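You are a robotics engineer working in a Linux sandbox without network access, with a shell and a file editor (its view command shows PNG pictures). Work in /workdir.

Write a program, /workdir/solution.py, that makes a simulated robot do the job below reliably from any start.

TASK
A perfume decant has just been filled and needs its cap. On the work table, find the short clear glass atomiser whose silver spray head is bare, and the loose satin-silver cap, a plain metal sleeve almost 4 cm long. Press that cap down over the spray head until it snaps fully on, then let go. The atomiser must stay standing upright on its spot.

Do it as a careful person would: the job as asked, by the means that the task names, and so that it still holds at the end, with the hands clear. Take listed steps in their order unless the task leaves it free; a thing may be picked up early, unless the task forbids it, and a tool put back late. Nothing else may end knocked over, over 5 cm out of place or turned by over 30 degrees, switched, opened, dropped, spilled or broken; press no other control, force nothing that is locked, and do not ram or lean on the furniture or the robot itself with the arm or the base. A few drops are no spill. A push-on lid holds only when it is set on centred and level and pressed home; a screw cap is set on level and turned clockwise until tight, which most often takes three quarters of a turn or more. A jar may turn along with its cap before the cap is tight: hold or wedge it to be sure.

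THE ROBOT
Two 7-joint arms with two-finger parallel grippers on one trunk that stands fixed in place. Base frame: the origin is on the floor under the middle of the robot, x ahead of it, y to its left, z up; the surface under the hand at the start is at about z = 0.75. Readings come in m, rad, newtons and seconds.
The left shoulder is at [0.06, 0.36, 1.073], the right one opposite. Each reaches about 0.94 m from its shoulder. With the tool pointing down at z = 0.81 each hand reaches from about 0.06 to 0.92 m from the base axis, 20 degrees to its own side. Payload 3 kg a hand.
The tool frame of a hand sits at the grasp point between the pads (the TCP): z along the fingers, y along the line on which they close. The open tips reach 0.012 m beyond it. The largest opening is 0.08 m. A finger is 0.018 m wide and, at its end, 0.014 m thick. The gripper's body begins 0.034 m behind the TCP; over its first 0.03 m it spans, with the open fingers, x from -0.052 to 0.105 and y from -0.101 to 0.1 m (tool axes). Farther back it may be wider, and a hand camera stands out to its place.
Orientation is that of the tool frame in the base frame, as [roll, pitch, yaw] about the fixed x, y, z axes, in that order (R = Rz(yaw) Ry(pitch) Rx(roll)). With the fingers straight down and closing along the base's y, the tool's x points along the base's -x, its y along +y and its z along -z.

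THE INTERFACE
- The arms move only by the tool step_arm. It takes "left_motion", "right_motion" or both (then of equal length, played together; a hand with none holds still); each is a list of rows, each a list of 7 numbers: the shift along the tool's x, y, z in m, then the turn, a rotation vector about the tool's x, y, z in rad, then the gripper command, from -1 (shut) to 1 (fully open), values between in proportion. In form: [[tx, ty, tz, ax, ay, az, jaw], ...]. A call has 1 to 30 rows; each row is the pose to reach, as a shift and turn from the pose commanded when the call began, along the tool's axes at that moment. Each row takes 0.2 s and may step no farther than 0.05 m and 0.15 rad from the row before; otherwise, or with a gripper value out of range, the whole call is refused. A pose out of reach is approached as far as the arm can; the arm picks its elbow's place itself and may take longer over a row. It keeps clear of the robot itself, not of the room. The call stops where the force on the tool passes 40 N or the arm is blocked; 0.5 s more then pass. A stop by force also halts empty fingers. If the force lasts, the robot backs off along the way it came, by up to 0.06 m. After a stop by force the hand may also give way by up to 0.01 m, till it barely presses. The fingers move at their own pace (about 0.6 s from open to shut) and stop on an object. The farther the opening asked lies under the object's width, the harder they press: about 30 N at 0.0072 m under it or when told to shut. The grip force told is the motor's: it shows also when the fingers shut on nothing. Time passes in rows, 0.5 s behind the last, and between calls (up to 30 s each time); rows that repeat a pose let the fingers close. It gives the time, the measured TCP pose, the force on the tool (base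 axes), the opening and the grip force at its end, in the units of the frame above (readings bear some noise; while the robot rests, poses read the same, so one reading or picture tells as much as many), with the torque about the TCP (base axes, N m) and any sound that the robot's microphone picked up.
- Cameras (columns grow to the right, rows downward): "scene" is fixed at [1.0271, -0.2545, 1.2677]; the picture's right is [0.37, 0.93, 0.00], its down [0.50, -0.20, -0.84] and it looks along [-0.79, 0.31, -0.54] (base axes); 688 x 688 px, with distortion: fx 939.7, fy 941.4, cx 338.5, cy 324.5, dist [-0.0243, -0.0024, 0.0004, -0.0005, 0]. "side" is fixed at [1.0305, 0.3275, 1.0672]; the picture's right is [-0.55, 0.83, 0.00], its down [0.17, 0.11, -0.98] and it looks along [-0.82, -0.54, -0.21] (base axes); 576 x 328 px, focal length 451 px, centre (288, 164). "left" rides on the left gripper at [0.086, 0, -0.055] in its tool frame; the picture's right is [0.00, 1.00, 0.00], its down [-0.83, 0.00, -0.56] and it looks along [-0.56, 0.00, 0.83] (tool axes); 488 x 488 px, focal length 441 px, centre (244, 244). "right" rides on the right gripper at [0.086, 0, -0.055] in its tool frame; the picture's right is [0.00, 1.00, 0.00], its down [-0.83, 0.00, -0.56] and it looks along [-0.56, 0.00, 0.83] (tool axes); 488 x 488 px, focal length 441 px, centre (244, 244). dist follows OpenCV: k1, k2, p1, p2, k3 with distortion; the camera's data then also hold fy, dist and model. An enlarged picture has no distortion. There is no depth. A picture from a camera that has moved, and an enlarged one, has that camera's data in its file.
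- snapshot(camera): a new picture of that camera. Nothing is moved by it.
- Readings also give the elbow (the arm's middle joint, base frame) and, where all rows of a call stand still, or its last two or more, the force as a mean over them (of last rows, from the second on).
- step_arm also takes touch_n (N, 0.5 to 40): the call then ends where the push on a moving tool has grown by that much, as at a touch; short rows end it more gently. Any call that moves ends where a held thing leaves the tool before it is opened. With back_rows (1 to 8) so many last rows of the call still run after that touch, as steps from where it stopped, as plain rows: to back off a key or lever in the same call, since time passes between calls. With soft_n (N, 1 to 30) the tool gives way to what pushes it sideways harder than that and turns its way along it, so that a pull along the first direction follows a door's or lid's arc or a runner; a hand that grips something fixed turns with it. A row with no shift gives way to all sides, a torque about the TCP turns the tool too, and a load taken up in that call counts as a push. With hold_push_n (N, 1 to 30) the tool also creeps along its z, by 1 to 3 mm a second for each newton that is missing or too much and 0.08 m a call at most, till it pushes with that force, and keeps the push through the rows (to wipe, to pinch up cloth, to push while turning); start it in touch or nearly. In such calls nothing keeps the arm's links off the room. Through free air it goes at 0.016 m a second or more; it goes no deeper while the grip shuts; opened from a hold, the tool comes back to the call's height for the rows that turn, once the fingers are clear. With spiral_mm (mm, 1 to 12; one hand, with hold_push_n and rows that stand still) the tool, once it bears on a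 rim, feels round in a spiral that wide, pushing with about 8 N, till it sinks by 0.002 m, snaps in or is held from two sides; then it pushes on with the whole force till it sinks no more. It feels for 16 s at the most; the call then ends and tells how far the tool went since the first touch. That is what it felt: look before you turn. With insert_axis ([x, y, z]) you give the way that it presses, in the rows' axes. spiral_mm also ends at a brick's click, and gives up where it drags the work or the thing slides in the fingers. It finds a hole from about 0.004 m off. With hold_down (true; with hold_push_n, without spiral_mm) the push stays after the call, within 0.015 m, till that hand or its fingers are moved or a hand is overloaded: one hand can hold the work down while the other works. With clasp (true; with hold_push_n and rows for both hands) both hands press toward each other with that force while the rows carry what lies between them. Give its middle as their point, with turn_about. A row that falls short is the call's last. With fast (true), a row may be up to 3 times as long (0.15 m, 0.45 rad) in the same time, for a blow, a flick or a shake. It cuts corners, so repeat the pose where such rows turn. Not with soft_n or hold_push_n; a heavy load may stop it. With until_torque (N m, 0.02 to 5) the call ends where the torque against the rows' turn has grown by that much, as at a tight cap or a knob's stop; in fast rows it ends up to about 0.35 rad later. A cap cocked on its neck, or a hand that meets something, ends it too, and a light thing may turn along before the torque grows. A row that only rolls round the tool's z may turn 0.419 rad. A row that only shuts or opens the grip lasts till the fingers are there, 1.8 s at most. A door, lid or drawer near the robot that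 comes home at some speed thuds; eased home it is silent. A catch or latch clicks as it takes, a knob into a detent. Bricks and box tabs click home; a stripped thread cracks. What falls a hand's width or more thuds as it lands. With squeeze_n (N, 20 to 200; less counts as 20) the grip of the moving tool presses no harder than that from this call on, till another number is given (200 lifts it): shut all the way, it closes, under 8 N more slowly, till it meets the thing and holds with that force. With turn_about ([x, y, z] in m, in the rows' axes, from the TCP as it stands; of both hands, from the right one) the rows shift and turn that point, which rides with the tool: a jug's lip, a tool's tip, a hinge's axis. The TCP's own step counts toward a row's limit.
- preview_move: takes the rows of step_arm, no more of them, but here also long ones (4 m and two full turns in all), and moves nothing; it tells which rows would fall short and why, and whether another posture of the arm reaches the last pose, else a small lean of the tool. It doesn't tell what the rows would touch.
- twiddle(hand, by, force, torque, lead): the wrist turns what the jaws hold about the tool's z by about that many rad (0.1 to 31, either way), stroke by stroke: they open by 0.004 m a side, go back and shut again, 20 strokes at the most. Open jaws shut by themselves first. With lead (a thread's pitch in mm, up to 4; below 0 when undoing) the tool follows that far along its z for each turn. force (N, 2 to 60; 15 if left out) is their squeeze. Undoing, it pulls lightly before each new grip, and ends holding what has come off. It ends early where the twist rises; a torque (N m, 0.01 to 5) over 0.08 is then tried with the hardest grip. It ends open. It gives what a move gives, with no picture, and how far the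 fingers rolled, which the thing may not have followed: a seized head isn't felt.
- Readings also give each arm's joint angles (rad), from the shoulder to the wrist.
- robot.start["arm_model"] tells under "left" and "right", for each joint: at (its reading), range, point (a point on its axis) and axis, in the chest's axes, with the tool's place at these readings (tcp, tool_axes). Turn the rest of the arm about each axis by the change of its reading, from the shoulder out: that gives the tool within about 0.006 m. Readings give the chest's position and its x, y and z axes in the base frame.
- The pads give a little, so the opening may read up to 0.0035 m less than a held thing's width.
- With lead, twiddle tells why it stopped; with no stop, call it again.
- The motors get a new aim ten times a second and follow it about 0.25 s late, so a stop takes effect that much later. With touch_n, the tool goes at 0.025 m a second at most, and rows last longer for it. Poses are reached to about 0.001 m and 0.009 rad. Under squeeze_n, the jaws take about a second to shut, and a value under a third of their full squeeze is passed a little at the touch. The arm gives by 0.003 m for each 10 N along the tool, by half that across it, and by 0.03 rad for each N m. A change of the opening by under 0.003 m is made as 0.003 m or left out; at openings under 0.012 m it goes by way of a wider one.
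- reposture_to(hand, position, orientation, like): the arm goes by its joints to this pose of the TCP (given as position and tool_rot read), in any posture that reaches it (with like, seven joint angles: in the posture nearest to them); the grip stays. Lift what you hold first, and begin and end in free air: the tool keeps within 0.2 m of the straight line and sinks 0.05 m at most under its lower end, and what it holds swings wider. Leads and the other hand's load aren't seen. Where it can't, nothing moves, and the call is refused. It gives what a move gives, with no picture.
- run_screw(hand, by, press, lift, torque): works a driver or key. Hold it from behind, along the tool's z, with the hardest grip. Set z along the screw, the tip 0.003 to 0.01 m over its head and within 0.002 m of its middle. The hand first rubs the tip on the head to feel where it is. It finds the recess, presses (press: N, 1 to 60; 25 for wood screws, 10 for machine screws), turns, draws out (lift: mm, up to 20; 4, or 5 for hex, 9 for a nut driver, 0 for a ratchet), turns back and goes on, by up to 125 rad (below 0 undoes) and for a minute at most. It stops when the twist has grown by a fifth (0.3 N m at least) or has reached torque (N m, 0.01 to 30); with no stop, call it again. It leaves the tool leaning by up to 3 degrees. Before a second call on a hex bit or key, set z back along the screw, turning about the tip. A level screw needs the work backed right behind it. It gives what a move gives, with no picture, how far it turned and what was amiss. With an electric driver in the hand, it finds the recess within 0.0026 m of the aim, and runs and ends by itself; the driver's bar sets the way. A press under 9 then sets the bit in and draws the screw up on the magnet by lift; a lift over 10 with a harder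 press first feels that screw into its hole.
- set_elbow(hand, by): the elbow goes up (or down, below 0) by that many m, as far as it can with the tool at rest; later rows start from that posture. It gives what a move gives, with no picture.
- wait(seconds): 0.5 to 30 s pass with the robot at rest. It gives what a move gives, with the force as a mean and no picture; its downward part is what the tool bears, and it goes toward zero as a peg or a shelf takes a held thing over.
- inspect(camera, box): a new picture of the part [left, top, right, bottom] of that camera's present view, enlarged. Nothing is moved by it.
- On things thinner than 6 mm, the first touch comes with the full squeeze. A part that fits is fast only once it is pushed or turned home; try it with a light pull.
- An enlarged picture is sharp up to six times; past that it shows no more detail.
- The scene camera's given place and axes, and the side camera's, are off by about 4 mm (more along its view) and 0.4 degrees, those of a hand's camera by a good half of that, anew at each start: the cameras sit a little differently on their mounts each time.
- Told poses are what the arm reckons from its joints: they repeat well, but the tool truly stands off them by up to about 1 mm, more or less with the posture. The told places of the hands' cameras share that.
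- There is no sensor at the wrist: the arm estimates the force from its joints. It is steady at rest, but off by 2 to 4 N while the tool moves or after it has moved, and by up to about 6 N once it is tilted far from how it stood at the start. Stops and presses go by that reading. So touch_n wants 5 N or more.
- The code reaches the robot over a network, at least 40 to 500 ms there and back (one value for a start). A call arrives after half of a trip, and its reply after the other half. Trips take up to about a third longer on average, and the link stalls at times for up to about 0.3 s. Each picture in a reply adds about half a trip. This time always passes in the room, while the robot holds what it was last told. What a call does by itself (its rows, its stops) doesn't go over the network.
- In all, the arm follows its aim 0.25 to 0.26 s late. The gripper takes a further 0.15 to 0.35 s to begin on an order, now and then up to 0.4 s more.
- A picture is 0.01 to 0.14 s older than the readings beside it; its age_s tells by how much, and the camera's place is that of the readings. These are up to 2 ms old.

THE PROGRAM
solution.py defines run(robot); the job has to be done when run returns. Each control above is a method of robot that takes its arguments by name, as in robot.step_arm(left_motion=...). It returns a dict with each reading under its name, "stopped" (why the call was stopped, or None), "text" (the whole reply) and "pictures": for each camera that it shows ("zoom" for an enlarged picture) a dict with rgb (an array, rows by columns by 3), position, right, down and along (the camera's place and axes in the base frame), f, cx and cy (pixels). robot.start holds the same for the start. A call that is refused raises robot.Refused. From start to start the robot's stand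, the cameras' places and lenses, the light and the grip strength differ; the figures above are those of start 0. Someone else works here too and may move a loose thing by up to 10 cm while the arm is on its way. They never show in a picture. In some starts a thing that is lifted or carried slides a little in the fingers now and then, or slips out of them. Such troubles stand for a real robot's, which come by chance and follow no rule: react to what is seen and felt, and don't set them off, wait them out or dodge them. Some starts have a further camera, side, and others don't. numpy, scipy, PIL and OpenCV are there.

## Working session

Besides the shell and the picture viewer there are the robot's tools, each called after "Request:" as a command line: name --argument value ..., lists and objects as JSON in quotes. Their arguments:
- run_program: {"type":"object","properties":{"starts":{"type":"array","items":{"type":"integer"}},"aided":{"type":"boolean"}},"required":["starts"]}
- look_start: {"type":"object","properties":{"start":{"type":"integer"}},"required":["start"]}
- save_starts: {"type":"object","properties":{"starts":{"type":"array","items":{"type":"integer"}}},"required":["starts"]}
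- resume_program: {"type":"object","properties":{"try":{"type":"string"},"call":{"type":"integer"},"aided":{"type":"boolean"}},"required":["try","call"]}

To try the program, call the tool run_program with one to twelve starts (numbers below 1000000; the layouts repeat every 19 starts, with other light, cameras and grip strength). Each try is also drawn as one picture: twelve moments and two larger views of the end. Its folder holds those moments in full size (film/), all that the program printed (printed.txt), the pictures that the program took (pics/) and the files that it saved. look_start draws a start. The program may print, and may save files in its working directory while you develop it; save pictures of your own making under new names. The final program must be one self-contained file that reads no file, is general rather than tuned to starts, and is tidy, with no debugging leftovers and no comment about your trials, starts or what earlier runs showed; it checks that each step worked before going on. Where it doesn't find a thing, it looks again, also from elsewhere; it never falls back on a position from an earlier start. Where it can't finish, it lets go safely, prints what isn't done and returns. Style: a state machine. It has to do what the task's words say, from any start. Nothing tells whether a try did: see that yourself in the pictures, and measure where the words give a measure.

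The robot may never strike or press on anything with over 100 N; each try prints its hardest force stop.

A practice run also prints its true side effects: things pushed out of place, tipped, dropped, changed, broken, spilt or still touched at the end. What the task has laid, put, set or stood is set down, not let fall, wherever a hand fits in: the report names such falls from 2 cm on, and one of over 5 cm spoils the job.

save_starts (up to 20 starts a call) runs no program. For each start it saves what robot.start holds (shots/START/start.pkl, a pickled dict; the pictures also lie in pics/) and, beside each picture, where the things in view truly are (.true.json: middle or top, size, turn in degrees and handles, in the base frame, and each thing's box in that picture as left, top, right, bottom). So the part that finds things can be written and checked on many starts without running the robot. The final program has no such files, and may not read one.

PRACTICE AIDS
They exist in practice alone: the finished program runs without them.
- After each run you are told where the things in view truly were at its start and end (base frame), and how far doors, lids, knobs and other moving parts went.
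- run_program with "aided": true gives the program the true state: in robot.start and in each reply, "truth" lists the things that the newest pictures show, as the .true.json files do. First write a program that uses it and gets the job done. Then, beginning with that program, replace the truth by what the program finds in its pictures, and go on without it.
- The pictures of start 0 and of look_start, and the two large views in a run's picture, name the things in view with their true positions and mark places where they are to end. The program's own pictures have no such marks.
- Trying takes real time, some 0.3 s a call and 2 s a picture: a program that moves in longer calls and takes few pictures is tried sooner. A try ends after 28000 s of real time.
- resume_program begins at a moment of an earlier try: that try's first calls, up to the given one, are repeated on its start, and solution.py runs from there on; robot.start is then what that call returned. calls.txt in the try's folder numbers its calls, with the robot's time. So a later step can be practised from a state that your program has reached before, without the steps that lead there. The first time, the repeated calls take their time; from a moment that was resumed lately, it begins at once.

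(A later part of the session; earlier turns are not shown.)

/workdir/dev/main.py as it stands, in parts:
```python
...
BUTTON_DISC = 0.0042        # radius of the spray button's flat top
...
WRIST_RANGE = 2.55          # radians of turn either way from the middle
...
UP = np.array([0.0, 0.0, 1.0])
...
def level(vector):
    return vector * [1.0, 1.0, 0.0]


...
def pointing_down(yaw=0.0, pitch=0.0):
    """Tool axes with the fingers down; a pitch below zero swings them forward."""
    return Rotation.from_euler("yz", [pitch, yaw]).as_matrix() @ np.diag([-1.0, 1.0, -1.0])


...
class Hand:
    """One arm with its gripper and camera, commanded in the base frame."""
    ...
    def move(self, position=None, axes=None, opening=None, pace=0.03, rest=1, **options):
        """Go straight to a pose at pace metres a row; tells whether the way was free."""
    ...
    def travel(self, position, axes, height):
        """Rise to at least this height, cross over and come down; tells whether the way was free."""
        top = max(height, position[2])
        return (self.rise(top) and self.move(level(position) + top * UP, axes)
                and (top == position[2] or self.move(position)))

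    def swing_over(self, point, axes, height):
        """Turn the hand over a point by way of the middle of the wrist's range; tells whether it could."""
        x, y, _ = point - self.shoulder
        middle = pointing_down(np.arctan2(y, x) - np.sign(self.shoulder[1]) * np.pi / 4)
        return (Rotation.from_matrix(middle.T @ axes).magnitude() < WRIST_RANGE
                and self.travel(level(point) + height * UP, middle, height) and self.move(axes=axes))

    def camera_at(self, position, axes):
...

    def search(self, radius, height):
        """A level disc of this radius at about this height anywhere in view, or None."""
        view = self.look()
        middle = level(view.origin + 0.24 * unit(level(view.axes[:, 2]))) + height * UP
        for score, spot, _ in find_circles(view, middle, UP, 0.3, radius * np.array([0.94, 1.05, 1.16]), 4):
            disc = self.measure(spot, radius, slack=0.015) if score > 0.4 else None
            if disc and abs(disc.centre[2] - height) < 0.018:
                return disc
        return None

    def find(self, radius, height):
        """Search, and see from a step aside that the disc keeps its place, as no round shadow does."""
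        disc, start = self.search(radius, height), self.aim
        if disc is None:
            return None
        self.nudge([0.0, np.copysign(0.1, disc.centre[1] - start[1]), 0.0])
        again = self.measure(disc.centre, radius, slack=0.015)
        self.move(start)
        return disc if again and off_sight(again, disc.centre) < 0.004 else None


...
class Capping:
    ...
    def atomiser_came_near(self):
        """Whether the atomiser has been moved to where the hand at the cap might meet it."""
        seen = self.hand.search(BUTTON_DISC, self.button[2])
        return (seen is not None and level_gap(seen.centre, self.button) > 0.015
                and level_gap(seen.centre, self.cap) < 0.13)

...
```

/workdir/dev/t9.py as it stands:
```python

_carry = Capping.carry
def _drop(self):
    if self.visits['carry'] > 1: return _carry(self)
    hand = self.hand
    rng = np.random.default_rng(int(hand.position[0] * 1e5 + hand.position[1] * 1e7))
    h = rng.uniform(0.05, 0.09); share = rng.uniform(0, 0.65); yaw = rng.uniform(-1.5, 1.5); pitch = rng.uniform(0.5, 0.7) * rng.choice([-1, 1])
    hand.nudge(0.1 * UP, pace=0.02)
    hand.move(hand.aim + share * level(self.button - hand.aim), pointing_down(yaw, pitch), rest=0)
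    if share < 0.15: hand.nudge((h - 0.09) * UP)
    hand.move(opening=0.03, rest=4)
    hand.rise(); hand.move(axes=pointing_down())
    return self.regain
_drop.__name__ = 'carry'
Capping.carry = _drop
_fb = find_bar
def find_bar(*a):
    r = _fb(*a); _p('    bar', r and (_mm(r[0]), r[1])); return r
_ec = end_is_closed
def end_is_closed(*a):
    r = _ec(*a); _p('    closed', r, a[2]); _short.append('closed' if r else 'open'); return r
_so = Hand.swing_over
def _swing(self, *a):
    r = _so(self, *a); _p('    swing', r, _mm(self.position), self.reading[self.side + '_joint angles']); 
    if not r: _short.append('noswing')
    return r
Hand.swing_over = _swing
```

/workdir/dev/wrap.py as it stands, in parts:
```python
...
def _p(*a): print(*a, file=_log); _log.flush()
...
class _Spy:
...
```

Request:
run_program --starts '[41,44,45,46]' --aided true

```text
start 41: the program ran to its end; ended at 2631 s after 1446 calls; force stops 0; side effects: decant work overcap tipped; picture: runs/032_start41/film.png
truly, at the start (base frame, m): spray pump middle [0.57, -0.09, 0.787], turned 90.0 degrees; toner cap middle [0.801, -0.264, 0.918], turned 178.0 degrees; toner bottle middle [0.801, -0.264, 0.835], turned 178.0 degrees; short silver-capped atomiser button middle [0.57, -0.09, 0.817], slid to -0.0 (shut 0.0, open 0.003); sample cap middle [0.833, -0.239, 0.815], turned 90.0 degrees; sample cap middle [0.842, -0.261, 0.814], turned 90.0 degrees; long satin overcap middle [0.57, 0.05, 0.768], turned 90.0 degrees; wide sample cap middle [0.858, -0.26, 0.813], turned 90.0 degrees; flacon cap middle [0.779, -0.179, 0.764], turned 93.0 degrees; short silver-capped perfume atomiser middle [0.57, -0.09, 0.777], turned 90.0 degrees; white-capped sample tube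 middle [0.833, -0.239, 0.781], turned 90.0 degrees; yellow-capped sample tube middle [0.842, -0.261, 0.781], turned 90.0 degrees; lettered box lid middle [0.672, -0.504, 0.778], turned 91.0 degrees; wide frosted sample tube middle [0.858, -0.26, 0.78], turned 90.0 degrees; green perfume flacon middle [0.831, -0.176, 0.764], turned 93.0 degrees; test tube middle [0.803, 0.167, 0.832], turned 90.0 degrees
truly, at the end (base frame, m): spray pump middle [0.57, -0.09, 0.787], turned 90.0 degrees; short silver-capped atomiser button middle [0.57, -0.09, 0.817], slid to -0.0 (shut 0.0, open 0.003); short silver-capped perfume atomiser middle [0.57, -0.09, 0.777], turned 90.0 degrees; long satin overcap middle [0.457, -0.199, 0.758], turned -132.0 degrees; large storage basket middle [0.676, 0.482, 0.83], turned 89.0 degrees; test tube middle [0.796, 0.067, 0.832], turned 90.0 degrees; test tube middle [0.798, 0.092, 0.832], turned 90.0 degrees; test tube middle [0.8, 0.117, 0.832], turned 90.0 degrees; flacon cap middle [0.783, -0.071, 0.764], turned 84.0 degrees; white wiping cloth middle [0.675, 0.42, 0.754], its own corners [[0.738, 0.364, 0.754], [0.72, 0.492, 0.754], [0.611, 0.477, 0.754], [0.629, 0.348, 0.755]], 100% lying open; test tube middle [0.802, 0.142, 0.832], turned 90.0 degrees; test tube middle [0.803, 0.167, 0.832], turned 90.0 degrees; wide sample cap middle [0.827, 0.09, 0.82], turned 90.0 degrees; test tube rack middle [0.813, 0.104, 0.786], turned 86.0 degrees
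truly, parts that move: short silver-capped atomiser button slides from 0 (shut) to 3 (open) mm: -0 at the start, -0 to -0 on the way, -0 at the end
Not done: the cap is not known to be snapped on, as the step 'survey' keeps failing.
survey px0.5 px0.5 calibrate grip heard: thud regain survey px0.7 seek_fallen_cap size_up open pick_up noswing | lay_down | withdraw survey px0.2 seek_fallen_cap size_up open pick_up | stand_up > | withdraw survey px0.9 seek_fallen_cap size_up open pick_up | stand_up > | withdraw survey px0.6 seek_fallen_cap size_up open pick_up | stand_up > | withdraw survey px0.4 seek_fallen_cap size_up open pick_up | stand_up > | withdraw survey px0.6 seek_fallen_cap size_up open pick_up | stand_up > | withdraw survey px0.7 seek_fallen_cap size_up open pick_up | stand_up > | withdraw survey px0.4 seek_fallen_cap size_up open pick_up | stand_up > | withdraw survey px0.6 seek_fallen_cap size_up open pick_up | stand_up > | withdraw survey px0.9 seek_fallen_cap size_up open pick_up | stand_up > | withdraw survey px0.5 seek_fallen_cap size_up open pick_up | stand_up > | withdraw survey px0.7 seek_fallen_cap size_up open pick_up | stand_up > | withdraw survey px0.4 seek_fallen_cap size_up open pick_up | stand_up > | withdraw survey px0.5 seek_fallen_cap size_up open pick_up | stand_up > | withdraw survey px0.6 seek_fallen_cap size_up open pick_up | stand_up > | withdraw survey px0.4 seek_fallen_cap size_up open pick_up | stand_up > | withdraw survey px0.5 seek_fallen_cap size_up open pick_up | stand_up > | withdraw survey px0.8 seek_fallen_cap size_up open pick_up | stand_up > | withdraw survey px0.7 seek_fallen_cap size_up open pick_up | stand_up > | withdraw give_up

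start 44: the program ran to its end; ended at 274 s after 222 calls; force stops 0; side effects: none; picture: runs/032_start44/film.png
truly, at the start (base frame, m): spray pump middle [0.52, -0.09, 0.787], turned 90.0 degrees; test tube middle [0.753, 0.167, 0.832], turned 90.0 degrees; test tube middle [0.752, 0.142, 0.832], turned 90.0 degrees; test tube middle [0.75, 0.117, 0.832], turned 90.0 degrees; test tube middle [0.748, 0.092, 0.832], turned 90.0 degrees; square sample cap middle [0.781, 0.14, 0.842], turned 86.0 degrees; square sample cap middle [0.782, 0.165, 0.838], turned 98.0 degrees; test tube middle [0.746, 0.067, 0.832], turned 90.0 degrees; long satin overcap middle [0.52, 0.05, 0.768], turned 90.0 degrees; toner cap middle [0.751, -0.264, 0.918], turned 178.0 degrees; wide sample cap middle [0.777, 0.09, 0.82], turned 90.0 degrees; red-capped sample vial middle [0.782, 0.165, 0.796], turned 98.0 degrees; yellow-capped sample vial middle [0.781, 0.14, 0.798], turned 86.0 degrees; test tube rack middle [0.763, 0.104, 0.786], turned 86.0 degrees; gold-capped sample vial middle [0.777, 0.09, 0.787], turned 90.0 degrees; slim glass vial middle [0.78, 0.346, 0.819], turned 88.0 degrees
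truly, at the end (base frame, m): spray pump middle [0.519, -0.089, 0.787], turned 91.0 degrees; long satin overcap middle [0.519, -0.089, 0.816], turned -138.0 degrees; short silver-capped atomiser button middle [0.519, -0.089, 0.817], slid to -0.0 (shut 0.0, open 0.003); short silver-capped perfume atomiser middle [0.519, -0.089, 0.777], turned 91.0 degrees; toner cap middle [0.751, -0.264, 0.918], turned 178.0 degrees; flacon cap middle [0.733, -0.071, 0.764], turned 84.0 degrees; flacon cap middle [0.729, -0.179, 0.764], turned 93.0 degrees; test tube middle [0.746, 0.067, 0.832], turned 90.0 degrees; test tube middle [0.748, 0.092, 0.832], turned 90.0 degrees; toner bottle middle [0.751, -0.264, 0.835], turned 178.0 degrees; dropper cap middle [0.797, 0.0, 0.806], turned 125.0 degrees; large storage basket middle [0.626, 0.482, 0.83], turned 89.0 degrees; sample cap middle [0.783, -0.239, 0.815], turned 90.0 degrees; test tube middle [0.75, 0.117, 0.832], turned 90.0 degrees; black perfume flacon middle [0.786, -0.077, 0.764], turned 84.0 degrees; wide sample cap middle [0.777, 0.09, 0.82], turned 90.0 degrees
truly, parts that move: short silver-capped atomiser button slides from 0 (shut) to 3 (open) mm: -0 at the start, -0 to -0 on the way, -0 at the end
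The cap is snapped on and the atomiser stands upright.
survey px0.2 px0.7 calibrate grip heard: thud regain survey px0.1 seek_fallen_cap size_up closed pick_up | stand_up | withdraw survey px0.5 px0.7 grip carry align lower | | press heard: snap check finish

start 45: the program ran to its end; ended at 364 s after 277 calls; force stops 0; side effects: none; picture: runs/032_start45/film.png
truly, at the start (base frame, m): spray pump middle [0.57, -0.09, 0.787], turned 90.0 degrees; toner cap middle [0.801, -0.264, 0.918], turned 178.0 degrees; toner bottle middle [0.801, -0.264, 0.835], turned 178.0 degrees; long satin overcap middle [0.57, 0.05, 0.768], turned 90.0 degrees; short silver-capped atomiser button middle [0.57, -0.09, 0.817], slid to -0.0 (shut 0.0, open 0.003); lettered box lid middle [0.672, -0.504, 0.778], turned 91.0 degrees; sample cap middle [0.842, -0.261, 0.814], turned 90.0 degrees; short silver-capped perfume atomiser middle [0.57, -0.09, 0.777], turned 90.0 degrees; wide sample cap middle [0.858, -0.26, 0.813], turned 90.0 degrees; flacon cap middle [0.779, -0.179, 0.764], turned 93.0 degrees; test tube middle [0.803, 0.167, 0.832], turned 90.0 degrees; flat gift box middle [0.672, -0.504, 0.77], turned 91.0 degrees; test tube middle [0.802, 0.142, 0.832], turned 90.0 degrees; yellow-capped sample tube middle [0.842, -0.261, 0.781], turned 90.0 degrees; test tube middle [0.8, 0.117, 0.832], turned 90.0 degrees; white wiping cloth middle [0.675, 0.42, 0.754], its own corners [[0.738, 0.364, 0.754], [0.72, 0.492, 0.754], [0.611, 0.477, 0.754], [0.629, 0.348, 0.755]], 100% lying open
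truly, at the end (base frame, m): spray pump middle [0.57, -0.09, 0.787], turned 87.0 degrees; long satin overcap middle [0.57, -0.09, 0.816], turned 18.0 degrees; short silver-capped atomiser button middle [0.57, -0.09, 0.817], slid to -0.0 (shut 0.0, open 0.003); short silver-capped perfume atomiser middle [0.57, -0.09, 0.777], turned 87.0 degrees; toner cap middle [0.801, -0.264, 0.918], turned 178.0 degrees; flacon cap middle [0.783, -0.071, 0.764], turned 84.0 degrees; flacon cap middle [0.779, -0.179, 0.764], turned 93.0 degrees; test tube middle [0.796, 0.067, 0.832], turned 90.0 degrees; test tube middle [0.798, 0.092, 0.832], turned 90.0 degrees; toner bottle middle [0.801, -0.264, 0.835], turned 178.0 degrees; dropper cap middle [0.847, 0.0, 0.806], turned 125.0 degrees; sample cap middle [0.833, -0.239, 0.815], turned 90.0 degrees; test tube middle [0.8, 0.117, 0.832], turned 90.0 degrees; black perfume flacon middle [0.836, -0.077, 0.764], turned 84.0 degrees; wide sample cap middle [0.827, 0.09, 0.82], turned 90.0 degrees; green perfume flacon middle [0.831, -0.176, 0.764], turned 93.0 degrees
truly, parts that move: short silver-capped atomiser button slides from 0 (shut) to 3 (open) mm: -0 at the start, -0 to -0 on the way, -0 at the end; silver button slides from 0 (shut) to 3 (open) mm: -0 at the start, -0 to -0 on the way, -0 at the end
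The cap is snapped on and the atomiser stands upright.
survey px0.7 px0.2 calibrate grip heard: thud regain survey px0.1 seek_fallen_cap size_up closed pick_up | lay_down | withdraw survey px0.1 seek_fallen_cap size_up open pick_up | stand_up | withdraw survey px0.4 px0.4 grip survey px0.2 px0.4 grip carry heard: thud SLIP regain survey px0.7 px0.5 grip carry align lower | press heard: snap check finish

start 46: the program ran to its end; ended at 261 s after 171 calls; force stops 0; side effects: none; picture: runs/032_start46/film.png
truly, at the start (base frame, m): spray pump middle [0.62, -0.09, 0.787], turned 90.0 degrees; test tube middle [0.853, 0.167, 0.832], turned 90.0 degrees; test tube middle [0.852, 0.142, 0.832], turned 90.0 degrees; test tube middle [0.85, 0.117, 0.832], turned 90.0 degrees; test tube middle [0.848, 0.092, 0.832], turned 90.0 degrees; test tube middle [0.846, 0.067, 0.832], turned 90.0 degrees; long satin overcap middle [0.62, 0.05, 0.768], turned 90.0 degrees; wide sample cap middle [0.877, 0.09, 0.82], turned 90.0 degrees; yellow-capped sample vial middle [0.881, 0.14, 0.798], turned 86.0 degrees; test tube rack middle [0.863, 0.104, 0.786], turned 86.0 degrees; gold-capped sample vial middle [0.877, 0.09, 0.787], turned 90.0 degrees; short silver-capped atomiser button middle [0.62, -0.09, 0.817], slid to -0.0 (shut 0.0, open 0.003); slim glass vial middle [0.88, 0.346, 0.819], turned 88.0 degrees; dropper cap middle [0.916, 0.035, 0.804], turned 120.0 degrees; dropper cap middle [0.897, 0.0, 0.806], turned 125.0 degrees; slim glass vial middle [0.881, 0.365, 0.819], turned 88.0 degrees
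truly, at the end (base frame, m): spray pump middle [0.62, -0.09, 0.787], turned 90.0 degrees; long satin overcap middle [0.62, -0.09, 0.816], turned -46.0 degrees; short silver-capped atomiser button middle [0.62, -0.09, 0.817], slid to -0.0 (shut 0.0, open 0.003); short silver-capped perfume atomiser middle [0.62, -0.09, 0.777], turned 90.0 degrees; toner cap middle [0.851, -0.264, 0.918], turned 178.0 degrees; flacon cap middle [0.833, -0.071, 0.764], turned 84.0 degrees; flacon cap middle [0.829, -0.179, 0.764], turned 93.0 degrees; test tube middle [0.846, 0.067, 0.832], turned 90.0 degrees; test tube middle [0.848, 0.092, 0.832], turned 90.0 degrees; toner bottle middle [0.851, -0.264, 0.835], turned 178.0 degrees; dropper cap middle [0.897, 0.0, 0.806], turned 125.0 degrees; sample cap middle [0.883, -0.239, 0.815], turned 90.0 degrees; test tube middle [0.85, 0.117, 0.832], turned 90.0 degrees; black perfume flacon middle [0.886, -0.077, 0.764], turned 84.0 degrees; wide sample cap middle [0.877, 0.09, 0.82], turned 90.0 degrees; green perfume flacon middle [0.881, -0.176, 0.764], turned 93.0 degrees
truly, parts that move: short silver-capped atomiser button slides from 0 (shut) to 3 (open) mm: -0 at the start, -0 to -0 on the way, -0 at the end
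The cap is snapped on and the atomiser stands upright.
survey px1.8 px0.8 calibrate grip heard: thud regain survey px2.3 seek_fallen_cap size_up closed pick_up | stand_up | withdraw survey px1.4 px0.2 grip carry align lower | press heard: snap check finish
```

```bash
cd /workdir && awk '/== size_up/{c++} c==2' runs/032_start41/log.txt | grep -v -e truth -e disc | cut -c1-330 | head -44; echo ......; awk '/== withdraw/{c++} c==2' runs/032_start45/log.txt | grep -v -e NONE | cut -c1-200 | sed -n 1,200p | grep -A14 '== grip' | head -24
```

```text
== size_up left
  250.5 l p[ 459.8 -119.8 1070. ] e[-0.2  0.2  0. ] F[-1.7, 1.5, 0.3] w0.0799 g0.0 
  255.8 l p[ 397.3  503.8 1070.2] e[-2.6  -0.06  0.2 ] F[-1.9, 0.1, 0.6] w0.0799 g0.1 
  259.0 r p[ 465.7 -219.   969.3] e[-0.67 -0.4  -0.7 ] F[-1.2, -1.6, 0.7] w0.0333 g0.0 
  260.7 r p[ 465.9 -219.3  908.2] e[-0.47 -0.7  -0.3 ] F[0.3, -1.3, 0.7] w0.0333 g0.0 
    bar (array([ 447.98, -222.68,  758.5 ]), array([ 0.75, -0.66,  0.  ]))
  264.5 r p[ 403.9 -184.8  896.7] e[-0.17 -0.63  0.04] F[0.3, -0.9, -1.4] w0.0333 g0.1 
    closed False [-0.75  0.66 -0.  ]
== pick_up right
  266.5 r p[ 404.  -184.8  896.8] e[-0.07 -0.63  0.14] F[0.5, -0.5, -1.6] w0.0602 g0.1 
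  267.9 r p[ 402.8 -184.9  969.2] e[-1.27 -0.73 -0.8 ] F[0.7, -1.1, -3.3] w0.0602 g0.0 
  272.2 r p[ 457.7 -231.8  969.3] e[-0.06 -0.55 -0.7 ] F[0.0, 0.1, -0.3] w0.0602 g0.1 
  275.6 r p[ 457.8 -231.5  969.4] e[ 0.04 -0.25 -0.6 ] F[-0.6, 0.3, -0.7] w0.0602 g0.1 
    swing True [ 457.8 -231.5  969.4] [1.733, -1.15, -1.433, 2.403, -0.777, 1.318, -1.536]
  280.6 r p[ 492.3 -262.5  883. ] e[-0.59 -0.44 -0.03] F[0.2, 0.1, -0.2] w0.0602 g0.0 
  286.4 r p[ 457.4 -231.5  772.2] e[-0.36 -0.25 -0.3 ] F[0.7, -1.0, 1.3] w0.0602 g0.1 
  291.4 r p[ 457.4 -231.4  764.8] e[-0.36 -0.15  0.  ] F[0.9, 0.5, 1.3] w0.0602 g0.1 ['stopped in row 21 (right hand): the force on the tool changed by as much as was asked; the commanded pose now ']
  292.7 r p[ 458.  -231.9  765.9] e[ 0.6 -0.5  0.1] F[-0.1, 0.5, -0.3] w0.0602 g0.0 
  294.5 r p[ 458.  -231.9  765.9] e[ 0.6 -0.5  0.1] F[0.1, 0.6, 0.2] w0.0163 g22.9 
  297.0 r p[ 492.5 -263.4  876.5] e[-0.03 -1.19  0.17] F[0.9, -0.4, -0.9] w0.0163 g23.0 
== stand_up right
  298.0 r p[ 492.4 -263.2  879.8] e[-0.13 -0.99 -0.2 ] F[0.8, 0.2, -1.2] w0.0163 g23.0 
  301.4 r p[ 436.  -163.4  880. ] e[-0.14 -0.57  0.  ] F[1.6, -0.2, -1.1] w0.0163 g23.3 
  304.6 r p[ 436.3 -163.8  880.4] e[ 0.16 -0.97  0.4 ] F[-0.7, -1.7, -2.3] w0.0163 g23.1 
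    swing True [ 436.3 -163.8  880.4] [2.773, -0.623, -1.923, 2.395, -1.347, 1.658, -0.33]
  309.2 r p[392.9 -82.1 859.3] e[0. 0. 0.] F[-0.1, -1.0, -3.6] w0.0163 g23.1 ['right hand out of reach, approached as far as the arm can: row 6 (row 6: joint 1, 2 at its end (1 is at the sh']
  310.3 r p[393.6 -82.9 879.8] e[ 0.7 -0.8 -0.2] F[-0.5, -1.5, -3.9] w0.016 g23.0 
  313.8 r p[ 457.6 -232.   879.8] e[-0.16 -0.75 -0.2 ] F[0.6, 0.3, -1.0] w0.016 g23.7 
  317.2 r p[ 457.6 -231.8  879.4] e[-0.16 -0.55 -0.6 ] F[0.0, 0.0, -1.3] w0.016 g23.2 
    swing True [ 457.6 -231.8  879.4] [1.789, -1.426, -1.621, 2.412, -1.108, 1.361, -1.436]
  320.1 r p[ 492.5 -262.6  882.7] e[-0.39 -0.54 -0.33] F[0.5, 0.9, -1.2] w0.016 g23.6 
  325.9 r p[ 457.5 -230.7  772. ] e[-0.26  0.55 -0.5 ] F[2.3, -0.9, 0.1] w0.016 g23.3 
  329.8 r p[ 457.5 -230.8  766. ] e[-0.26  0.45  0.  ] F[1.4, 1.2, 1.4] w0.016 g23.2 ['stopped in row 15 (right hand): the force on the tool changed by as much as was asked; the commanded pose now ']
  331.7 r p[ 457.5 -230.8  766. ] e[-0.26  0.45  0.  ] F[1.1, 1.2, 1.4] w0.0282 g0.2 
== withdraw right
  333.5 r p[ 457.4 -230.8  765.9] e[-0.36  0.45 -0.1 ] F[1.2, 1.4, 1.4] w0.0799 g0.2 
  335.8 r p[ 457.1 -232.8  970. ] e[-0.66 -1.55  0.  ] F[1.9, 0.1, -0.3] w0.0799 g0.0 
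  338.5 r p[418.9  -0.3 970.5] e[-1.1 -0.3  0.5] F[-0.5, -1.3, -1.2] w0.0799 g0.0 
  342.4 r p[418.4  -0.7 970.2] e[-1.6 -0.7  0.2] F[0.0, 0.3, -0.8] w0.0799 g0.1 
    swing True [418.4  -0.7 970.2] [2.421, -0.45, -1.597, 2.302, -0.585, 0.911, 1.203]
== survey right
  343.6 r p[ 418.2   -0.7 1020.1] e[-1.8 -0.7  0.1] F[0.2, 0.2, -1.7] w0.0799 g0.0 
  344.9 r p[ 418.5   -1.1 1020.3] e[-1.5 -1.1  0.3] F[-0.3, 0.7, -0.9] w0.0799 g0.0 
  348.2 r p[ 418.8 -101.2 1020.2] e[-1.2 -1.2  0.2] F[0.5, 1.0, -1.3] w0.0799 g0.0 
......
== grip right
  267.6 r p[ 397.3 -504.3 1069.6] e[-2.7  -0.44 -0.4 ] F[-1.3, -0.9, -1.4] w0.048 g0.0 
  272.2 r p[455.3  11.7 862.6] e[-2.08 -1.03 -1.52] F[-1.2, -0.7, -1.2] w0.048 g0.2 
  273.2 r p[455.4  11.7 858.9] e[-1.98 -1.03 -0.71] F[-1.0, -0.9, -0.9] w0.048 g0.0 
    truth [(' overcap', [0.458, 0.011, 0.768], 0, 8.0), ('atomiser', [0.57, -0.09, 0.777], 0, 87.0)]
    truth [(' overcap', [0.458, 0.011, 0.768], 0, 8.0), ('atomiser', [0.57, -0.09, 0.777], 0, 87.0)]
    disc 72 0.0042 c [419.07  11.81 841.73] n [0. 0.] share 0.97
== survey right
  275.5 r p[ 454.6   11.9 1019.7] e[-2.78 -0.83 -0.3 ] F[0.0, -0.3, -1.7] w0.048 g0.1 
  276.7 r p[ 417.6   -0.4 1019.1] e[-2.4 -0.4 -0.9] F[-1.3, -1.2, -0.5] w0.048 g0.0 
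    truth [(' overcap', [0.458, 0.011, 0.768], 0, 8.0), ('atomiser', [0.57, -0.09, 0.777], 0, 87.0)]
    truth [(' overcap', [0.458, 0.011, 0.768], 0, 8.0), ('atomiser', [0.57, -0.09, 0.777], 0, 87.0)]
    disc 74 0.0042 c [569.64 -89.32 820.85] n [0. 0.] share 0.84
  279.0 r p[ 417.4 -100.6 1019.3] e[-2.6 -0.6 -0.7] F[-1.9, -1.1, -0.1] w0.048 g0.0 
    truth [(' overcap', [0.458, 0.011, 0.768], 0, 8.0), ('atomiser', [0.57, -0.09, 0.777], 0, 87.0)]
--
== grip right
  284.9 r p[ 417.3   -0.3 1018.6] e[-2.7 -0.3 -1.4] F[-1.3, -1.2, -1.0] w0.048 g0.1 
  286.9 r p[457.3  10.7 859.9] e[-2.19 -0.75 -0.95] F[-1.8, -0.1, -0.8] w0.048 g0.1 
  287.8 r p[457.4  10.5 855.5] e[-2.09 -0.95 -0.7 ] F[-1.8, 0.5, -0.7] w0.048 g0.1 
    truth [(' overcap', [0.458, 0.011, 0.768], 0, 8.0), ('atomiser', [0.57, -0.09, 0.777], 0, 87.0)]
    truth [(' overcap', [0.458, 0.011, 0.768], 0, 8.0), ('atomiser', [0.57, -0.09, 0.777], 0, 87.0)]
    disc 80 0.0042 c [420.17  11.35 840.26] n [0. 0.] share 0.96
    truth [(' overcap', [0.458, 0.011, 0.768], 0, 8.0), ('atomiser', [0.57, -0.09, 0.777], 0, 87.0)]
```

```bash
cd /workdir && cp dev/main.py dev/main_v5.py && python3 - <<'EOF'
p='dev/main.py'; s=open(p).read()
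def rep(a,b,n=1):
    global s
    assert s.count(a)==n,(s.count(a),a)
    s=s.replace(a,b)
rep('''        """Turn the hand over a point by way of the middle of the wrist's range; tells whether it could."""
        x, y, _ = point - self.shoulder
        middle = pointing_down(np.arctan2(y, x) - np.sign(self.shoulder[1]) * np.pi / 4)
        return (Rotation.from_matrix(middle.T @ axes).magnitude() < WRIST_RANGE
                and self.travel(level(point) + height * UP, middle, height) and self.move(axes=axes))
''','''        """Turn the hand over a point, from the middle of the arm's range; tells whether it could."""
        x, y, _ = point - self.shoulder
        middle = pointing_down(np.arctan2(y, x) - np.sign(self.shoulder[1]) * np.pi / 4)
        if (Rotation.from_matrix(middle.T @ axes).magnitude() > WRIST_RANGE
                or not self.travel(level(point) + height * UP, middle, height)):
            return False
        self.reading = self.robot.set_elbow(hand=self.side, by=0.4)
        return self.move(axes=axes)
''')
rep('''    def search(self, radius, height):''','''    def search(self, radius, height, leeway=0.018):''')
rep('''            if disc and abs(disc.centre[2] - height) < 0.018:''','''            if disc and abs(disc.centre[2] - height) < leeway:''')
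rep('''seen = self.hand.search(BUTTON_DISC, self.button[2])''','''seen = self.hand.search(BUTTON_DISC, self.button[2], leeway=0.008)''')
rep('''        if disc is None:
            return self.survey
        proud =''','''        if disc is None or disc.centre[2] < seat[2] - 0.004:
            return self.survey
        proud =''')
open(p,'w').write(s)
EOF
cat > dev/t14.py <<'EOF'

_ga = _Spy.__getattr__
def _ga2(s, n):
    f = _ga(s, n)
    if n != 'set_elbow': return f
    def g(**k):
        r = f(**k); h = k['hand']
        _p('    set_elbow', r['time'], r[h + '_elbow'], r[h + '_joint angles'], r[h + '_position'], [l[:200] for l in r['text'].split('\n') if not l.startswith(('right_', 'chest', 'left_', 'time'))])
        return r
    return g
_Spy.__getattr__ = _ga2
_so2 = Hand.swing_over
def _sw2(self, *a):
    _p('    before', self.reading[self.side + '_elbow'], self.reading[self.side + '_joint angles']); return _so2(self, *a)
Hand.swing_over = _sw2
MOST_VISITS = 6
EOF
cat dev/main.py dev/wrap.py dev/t9.py dev/t14.py > solution.py && python3 -c "import ast;ast.parse(open('solution.py').read())"
```

```text
(no output)
```

Request:
run_program --starts '[41,47]' --aided true

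```text
start 41: the program ran to its end; ended at 270 s after 171 calls; force stops 0; side effects: decant work overcap tipped; picture: runs/033_start41/film.png
truly, at the start (base frame, m): spray pump middle [0.57, -0.09, 0.787], turned 90.0 degrees; toner cap middle [0.801, -0.264, 0.918], turned 178.0 degrees; toner bottle middle [0.801, -0.264, 0.835], turned 178.0 degrees; short silver-capped atomiser button middle [0.57, -0.09, 0.817], slid to -0.0 (shut 0.0, open 0.003); sample cap middle [0.833, -0.239, 0.815], turned 90.0 degrees; sample cap middle [0.842, -0.261, 0.814], turned 90.0 degrees; long satin overcap middle [0.57, 0.05, 0.768], turned 90.0 degrees; wide sample cap middle [0.858, -0.26, 0.813], turned 90.0 degrees; flacon cap middle [0.779, -0.179, 0.764], turned 93.0 degrees; short silver-capped perfume atomiser middle [0.57, -0.09, 0.777], turned 90.0 degrees; white-capped sample tube middle [0.833, -0.239, 0.781], turned 90.0 degrees; yellow-capped sample tube middle [0.842, -0.261, 0.781], turned 90.0 degrees; lettered box lid middle [0.672, -0.504, 0.778], turned 91.0 degrees; wide frosted sample tube middle [0.858, -0.26, 0.78], turned 90.0 degrees; green perfume flacon middle [0.831, -0.176, 0.764], turned 93.0 degrees; test tube middle [0.803, 0.167, 0.832], turned 90.0 degrees
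truly, at the end (base frame, m): spray pump middle [0.57, -0.09, 0.787], turned 90.0 degrees; long satin overcap middle [0.457, 0.011, 0.768], turned -28.0 degrees; lettered box lid middle [0.672, -0.504, 0.778], turned 91.0 degrees; flat gift box middle [0.672, -0.504, 0.77], turned 91.0 degrees; short silver-capped atomiser button middle [0.57, -0.09, 0.817], slid to -0.0 (shut 0.0, open 0.003)
truly, parts that move: short silver-capped atomiser button slides from 0 (shut) to 3 (open) mm: -0 at the start, -0 to -0 on the way, -0 at the end
Not done: the cap is not known to be snapped on, as the cap can't be found.
survey calibrate grip regain survey seek_fallen_cap size_up closed pick_up | stand_up | withdraw survey seek_fallen_cap give_up

start 47: the program ran to its end; ended at 132 s after 96 calls; force stops 0; side effects: decant work overcap tipped; picture: runs/033_start47/film.png
truly, at the start (base frame, m): spray pump middle [0.62, -0.04, 0.787], turned 90.0 degrees; long satin overcap middle [0.62, 0.1, 0.768], turned 90.0 degrees; test tube middle [0.853, 0.217, 0.832], turned 90.0 degrees; test tube middle [0.852, 0.192, 0.832], turned 90.0 degrees; test tube middle [0.85, 0.167, 0.832], turned 90.0 degrees; test tube middle [0.848, 0.142, 0.832], turned 90.0 degrees; test tube middle [0.846, 0.117, 0.832], turned 90.0 degrees; square sample cap middle [0.881, 0.19, 0.842], turned 86.0 degrees; square sample cap middle [0.882, 0.215, 0.838], turned 98.0 degrees; short silver-capped atomiser button middle [0.62, -0.04, 0.817], slid to -0.0 (shut 0.0, open 0.003); wide sample cap middle [0.877, 0.14, 0.82], turned 90.0 degrees; test tube rack middle [0.863, 0.154, 0.786], turned 86.0 degrees; yellow-capped sample vial middle [0.881, 0.19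, 0.798], turned 86.0 degrees; white wiping cloth middle [0.725, 0.47, 0.754], its own corners [[0.788, 0.413, 0.754], [0.771, 0.542, 0.754], [0.662, 0.527, 0.754], [0.68, 0.398, 0.755]], 100% lying open; short silver-capped perfume atomiser middle [0.62, -0.04, 0.777], turned 90.0 degrees; gold-capped sample vial middle [0.877, 0.14, 0.787], turned 90.0 degrees
truly, at the end (base frame, m): spray pump middle [0.62, -0.04, 0.787], turned 90.0 degrees; long satin overcap middle [0.659, 0.153, 0.768], turned 152.0 degrees; lettered box lid middle [0.722, -0.454, 0.778], turned 91.0 degrees; short silver-capped atomiser button middle [0.62, -0.04, 0.817], slid to -0.0 (shut 0.0, open 0.003)
truly, parts that move: short silver-capped atomiser button slides from 0 (shut) to 3 (open) mm: -0 at the start, -0 to -0 on the way, -0 at the end
Not done: the cap is not known to be snapped on, as the cap can't be found.
survey calibrate grip heard: thud regain survey seek_fallen_cap give_up
```

```bash
cd /workdir && grep -h -e set_elbow -e '== [pstlw][itai]' -e 'swing ' runs/033_start41/log.txt | cut -c1-330 | head -40
```

```text
== size_up right
== pick_up left
    set_elbow 141.4 [0.1522, 0.331, 1.3849] [-0.033, 0.049, 0.403, 2.293, -0.024, 0.801, -0.768] [0.5432, 0.1725, 0.9703] ['left hand out of reach, approached as far as the arm can: row 1']
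    swing True [542.8 172.8 970.8] [-0.072, -0.007, 0.386, 2.41, 0.621, 0.625, -1.548]
== stand_up left
    set_elbow 168.6 [0.1941, 0.2748, 1.3581] [0.41, 0.258, 0.305, 2.3, -0.134, 0.597, -0.693] [0.4568, 0.0106, 0.8804] ['left hand out of reach, approached as far as the arm can: row 1']
    swing True [456.5  10.4 880.4] [0.819, 0.447, 0.185, 2.091, -1.07, 1.286, -0.597]
== withdraw left
    set_elbow 197.9 [0.124, 0.2981, 1.3871] [0.586, 0.023, 0.201, 2.325, -0.012, 0.792, -0.771] [0.4203, -0.0005, 0.9699] ['left hand out of reach, approached as far as the arm can: row 1']
    swing True [420.1  -0.7 969.8] [0.593, 0.023, 0.195, 2.325, -0.014, 0.792, 0.798]
```

```bash
cd /workdir && for s in 41 47; do echo "--- $s"; tac runs/033_start$s/log.txt | awk '{print} /== survey/{exit}' | tac | grep -e 'disc .* 0.00769' -e ' p\[' | cut -c1-100 | awk '/== seek/{exit} {print}' | head -34; done; grep -e closed -e ' bar' runs/033_start41/log.txt | head -4;  grep -B3 ' closed' runs/033_start41/log.txt | grep truth
```

```text
--- 41
  203.1 l p[ 419.3   -0.5 1019.8] e[-0.7 -0.5 -0.2] F[-2.5, -0.9, 1.0] w0.0799 g0.1 
  204.3 l p[ 419.6   -0.3 1020. ] e[-0.4 -0.3  0. ] F[-0.9, 0.6, 0.4] w0.0799 g0.1 
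  207.7 l p[ 419.3 -100.6 1019.4] e[-0.7 -0.6 -0.6] F[-2.3, -0.2, 0.0] w0.0799 g0.0 
  210.2 l p[ 419.3   -0.4 1019.7] e[-0.7 -0.4 -0.3] F[-0.9, -1.1, 1.6] w0.0799 g0.0 
    disc 46 0.00769 c [463.35   8.41 768.  ] n [0. 0.] share 1.00
    disc 47 0.00769 NONE [ 742.25 -200.64  786.  ]
    disc 48 0.00769 NONE [398.9  -21.13 786.  ]
    disc 49 0.00769 NONE [ 697.68 -199.44  786.  ]
  215.4 l p[ 459.5 -120.6  999.4] e[-0.5 -0.6 -0.6] F[-2.4, -0.4, 1.4] w0.0799 g0.1 
    disc 51 0.00769 NONE [898.21  43.44 786.  ]
    disc 52 0.00769 c [461.49  14.87 768.35] n [0. 0.] share 1.00
  219.1 l p[459.6 -20.7 999.8] e[-0.4 -0.7 -0.2] F[-2.2, -1.5, 0.2] w0.0799 g0.0 
    disc 53 0.00769 c [461.38   9.73 769.15] n [0. 0.] share 1.00
  221.5 l p[ 459.3 -121.2  999.5] e[-0.7 -1.2 -0.5] F[-3.4, 0.5, 0.0] w0.0799 g0.0 
  224.3 l p[459.5 119.5 999.9] e[-0.5 -0.5 -0.1] F[-1.5, -1.5, 0.6] w0.0799 g0.0 
    disc 55 0.00769 NONE [901.93  23.03 786.  ]
    disc 56 0.00769 NONE [754.94 -66.12 786.  ]
    disc 57 0.00769 NONE [783.86   7.37 786.  ]
    disc 58 0.00769 NONE [857.35 -58.89 786.  ]
  229.1 l p[ 459.6  119.5 1049.9] e[-0.4 -0.5 -0.1] F[-1.9, 0.3, -0.5] w0.0799 g0.0 
  231.6 l p[ 299.3   -0.5 1049.8] e[-0.7 -0.5 -0.2] F[-2.7, 0.5, -1.5] w0.0799 g0.0 
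    disc 60 0.00769 c [469.74   7.8  766.11] n [0. 0.] share 1.00
    disc 61 0.00769 NONE [ 612.72 -105.23  786.  ]
    disc 62 0.00769 NONE [566.93 215.24 786.  ]
    disc 63 0.00769 NONE [ 718.74 -220.88  786.  ]
  237.2 l p[ 359.3 -220.4 1049.1] e[-0.7 -0.4 -0.9] F[-2.2, 0.1, -0.5] w0.0799 g0.1 
    disc 65 0.00769 NONE [782.85 -30.9  786.  ]
    disc 66 0.00769 NONE [ 792.49 -476.67  786.  ]
    disc 67 0.00769 NONE [ 725.02 -439.32  786.  ]
    disc 68 0.00769 NONE [ 675.63 -439.32  786.  ]
  244.7 l p[ 359.2  219.9 1050. ] e[-0.8 -0.1  0. ] F[-1.9, -1.3, -1.1] w0.0799 g0.1 
    disc 70 0.00769 NONE [793.39 -36.75 786.  ]
    disc 71 0.00769 NONE [771.71 417.45 786.  ]
    disc 72 0.00769 NONE [725.93   0.6  786.  ]
--- 47
  74.3 l p[ 620.1   79.8 1019.8] e[-0.05  0.15 -0.2 ] F[-0.6, 0.3, -0.6] w0.0334 g0.2 
  76.8 l p[ 420.6   -0.  1020.4] e[0.6 0.  0.4] F[-0.6, 0.2, 0.2] w0.0334 g0.1 
  79.7 l p[ 420.   -99.6 1019.6] e[-0.   0.4 -0.4] F[-0.2, -1.3, -0.5] w0.0334 g0.0 
  81.8 l p[ 420.4   -0.1 1020.1] e[ 0.4 -0.1  0.1] F[-0.9, -0.6, 0.9] w0.0334 g0.1 
    disc 22 0.00769 c [679.06 162.08 768.13] n [0. 0.] share 1.00
  84.4 l p[ 419.5  100.4 1019.7] e[-0.5  0.4 -0.3] F[-0.5, -0.7, 0.4] w0.0334 g0.1 
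    disc 23 0.00769 c [675.7 154.9 769.9] n [0. 0.] share 1.00
  86.5 l p[ 419.9   -0.4 1020.1] e[-0.1 -0.4  0.1] F[-0.1, 0.3, 0.7] w0.0334 g0.0 
  88.5 l p[ 460.1 -120.3  999.8] e[ 0.1 -0.3 -0.2] F[0.6, -1.2, 0.7] w0.0334 g0.1 
    disc 25 0.00769 NONE [ 774.25 -184.9   786.  ]
    disc 26 0.00769 NONE [712.81  93.4  786.  ]
  92.8 l p[460.  120.2 999.9] e[ 0.   0.2 -0.1] F[-0.2, -0.4, 0.9] w0.0334 g0.1 
    disc 28 0.00769 c [673.5  153.71 771.01] n [0. 0.] share 1.00
  95.3 l p[459.9 220.3 999.9] e[-0.1  0.3 -0.1] F[-0.8, -0.8, 0.0] w0.0334 g0.0 
    disc 29 0.00769 c [673.06 148.21 771.13] n [0. 0.] share 1.00
  97.5 l p[460.  120.  999.8] e[ 0.   0.  -0.2] F[-0.3, -0.6, 0.6] w0.0334 g0.2 
  98.7 l p[ 460.   120.  1050.1] e[0.  0.  0.1] F[-0.2, 0.1, -0.5] w0.0334 g0.0 
  101.0 l p[ 299.6    0.1 1049.5] e[-0.4  0.1 -0.5] F[-0.2, -1.1, -0.1] w0.0334 g0.0 
    disc 31 0.00769 NONE [583.03 221.12 786.  ]
  104.5 l p[ 360.1 -220.  1049.3] e[ 0.1  0.  -0.7] F[-1.4, -0.2, -0.5] w0.0334 g0.2 
    disc 33 0.00769 NONE [ 772.24 -195.14  786.  ]
  109.5 l p[ 360.   220.2 1049.5] e[-0.   0.2 -0.5] F[0.0, -1.1, 0.7] w0.0334 g0.0 
    disc 35 0.00769 NONE [656.38 152.7  786.  ]
    disc 36 0.00769 NONE [774.44  -7.54 786.  ]
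  113.6 l p[ 419.7   -0.3 1020.1] e[-0.3 -0.3  0.1] F[-0.2, -1.1, 0.2] w0.0334 g0.1 
  116.2 l p[ 460.  -120.1  999.4] e[ 0.  -0.1 -0.6] F[-1.4, -1.1, 0.3] w0.0334 g0.2 
  119.4 l p[ 460.2  120.7 1000.2] e[0.2 0.7 0.2] F[0.3, -1.8, 0.3] w0.0334 g0.1 
  121.1 l p[ 460.3  120.2 1050.4] e[0.3 0.2 0.4] F[-0.5, -1.1, -0.9] w0.0334 g0.0 
  123.5 l p[ 300.1   -0.3 1049.5] e[ 0.1 -0.3 -0.5] F[-0.8, 0.2, -0.2] w0.0334 g0.0 
  126.6 l p[ 360.2 -219.9 1048.8] e[ 0.2  0.1 -1.2] F[-1.1, -0.8, 0.2] w0.0334 g0.0 
  131.2 l p[ 359.6  220.  1050.3] e[-0.4  0.   0.3] F[-0.8, -1.8, -0.3] w0.0334 g0.2 
    bar None
    bar None
    bar (array([548.01, 162.1 , 758.5 ]), array([ 0.2 , -0.98,  0.  ]))
    bar (array([545.51, 160.1 , 758.5 ]), array([ 0.2 , -0.98,  0.  ]))
    truth [(' overcap', [0.548, 0.162, 0.758], 90, 11.0), ('atomiser', [0.57, -0.09, 0.777], 0, 90.0)]
```

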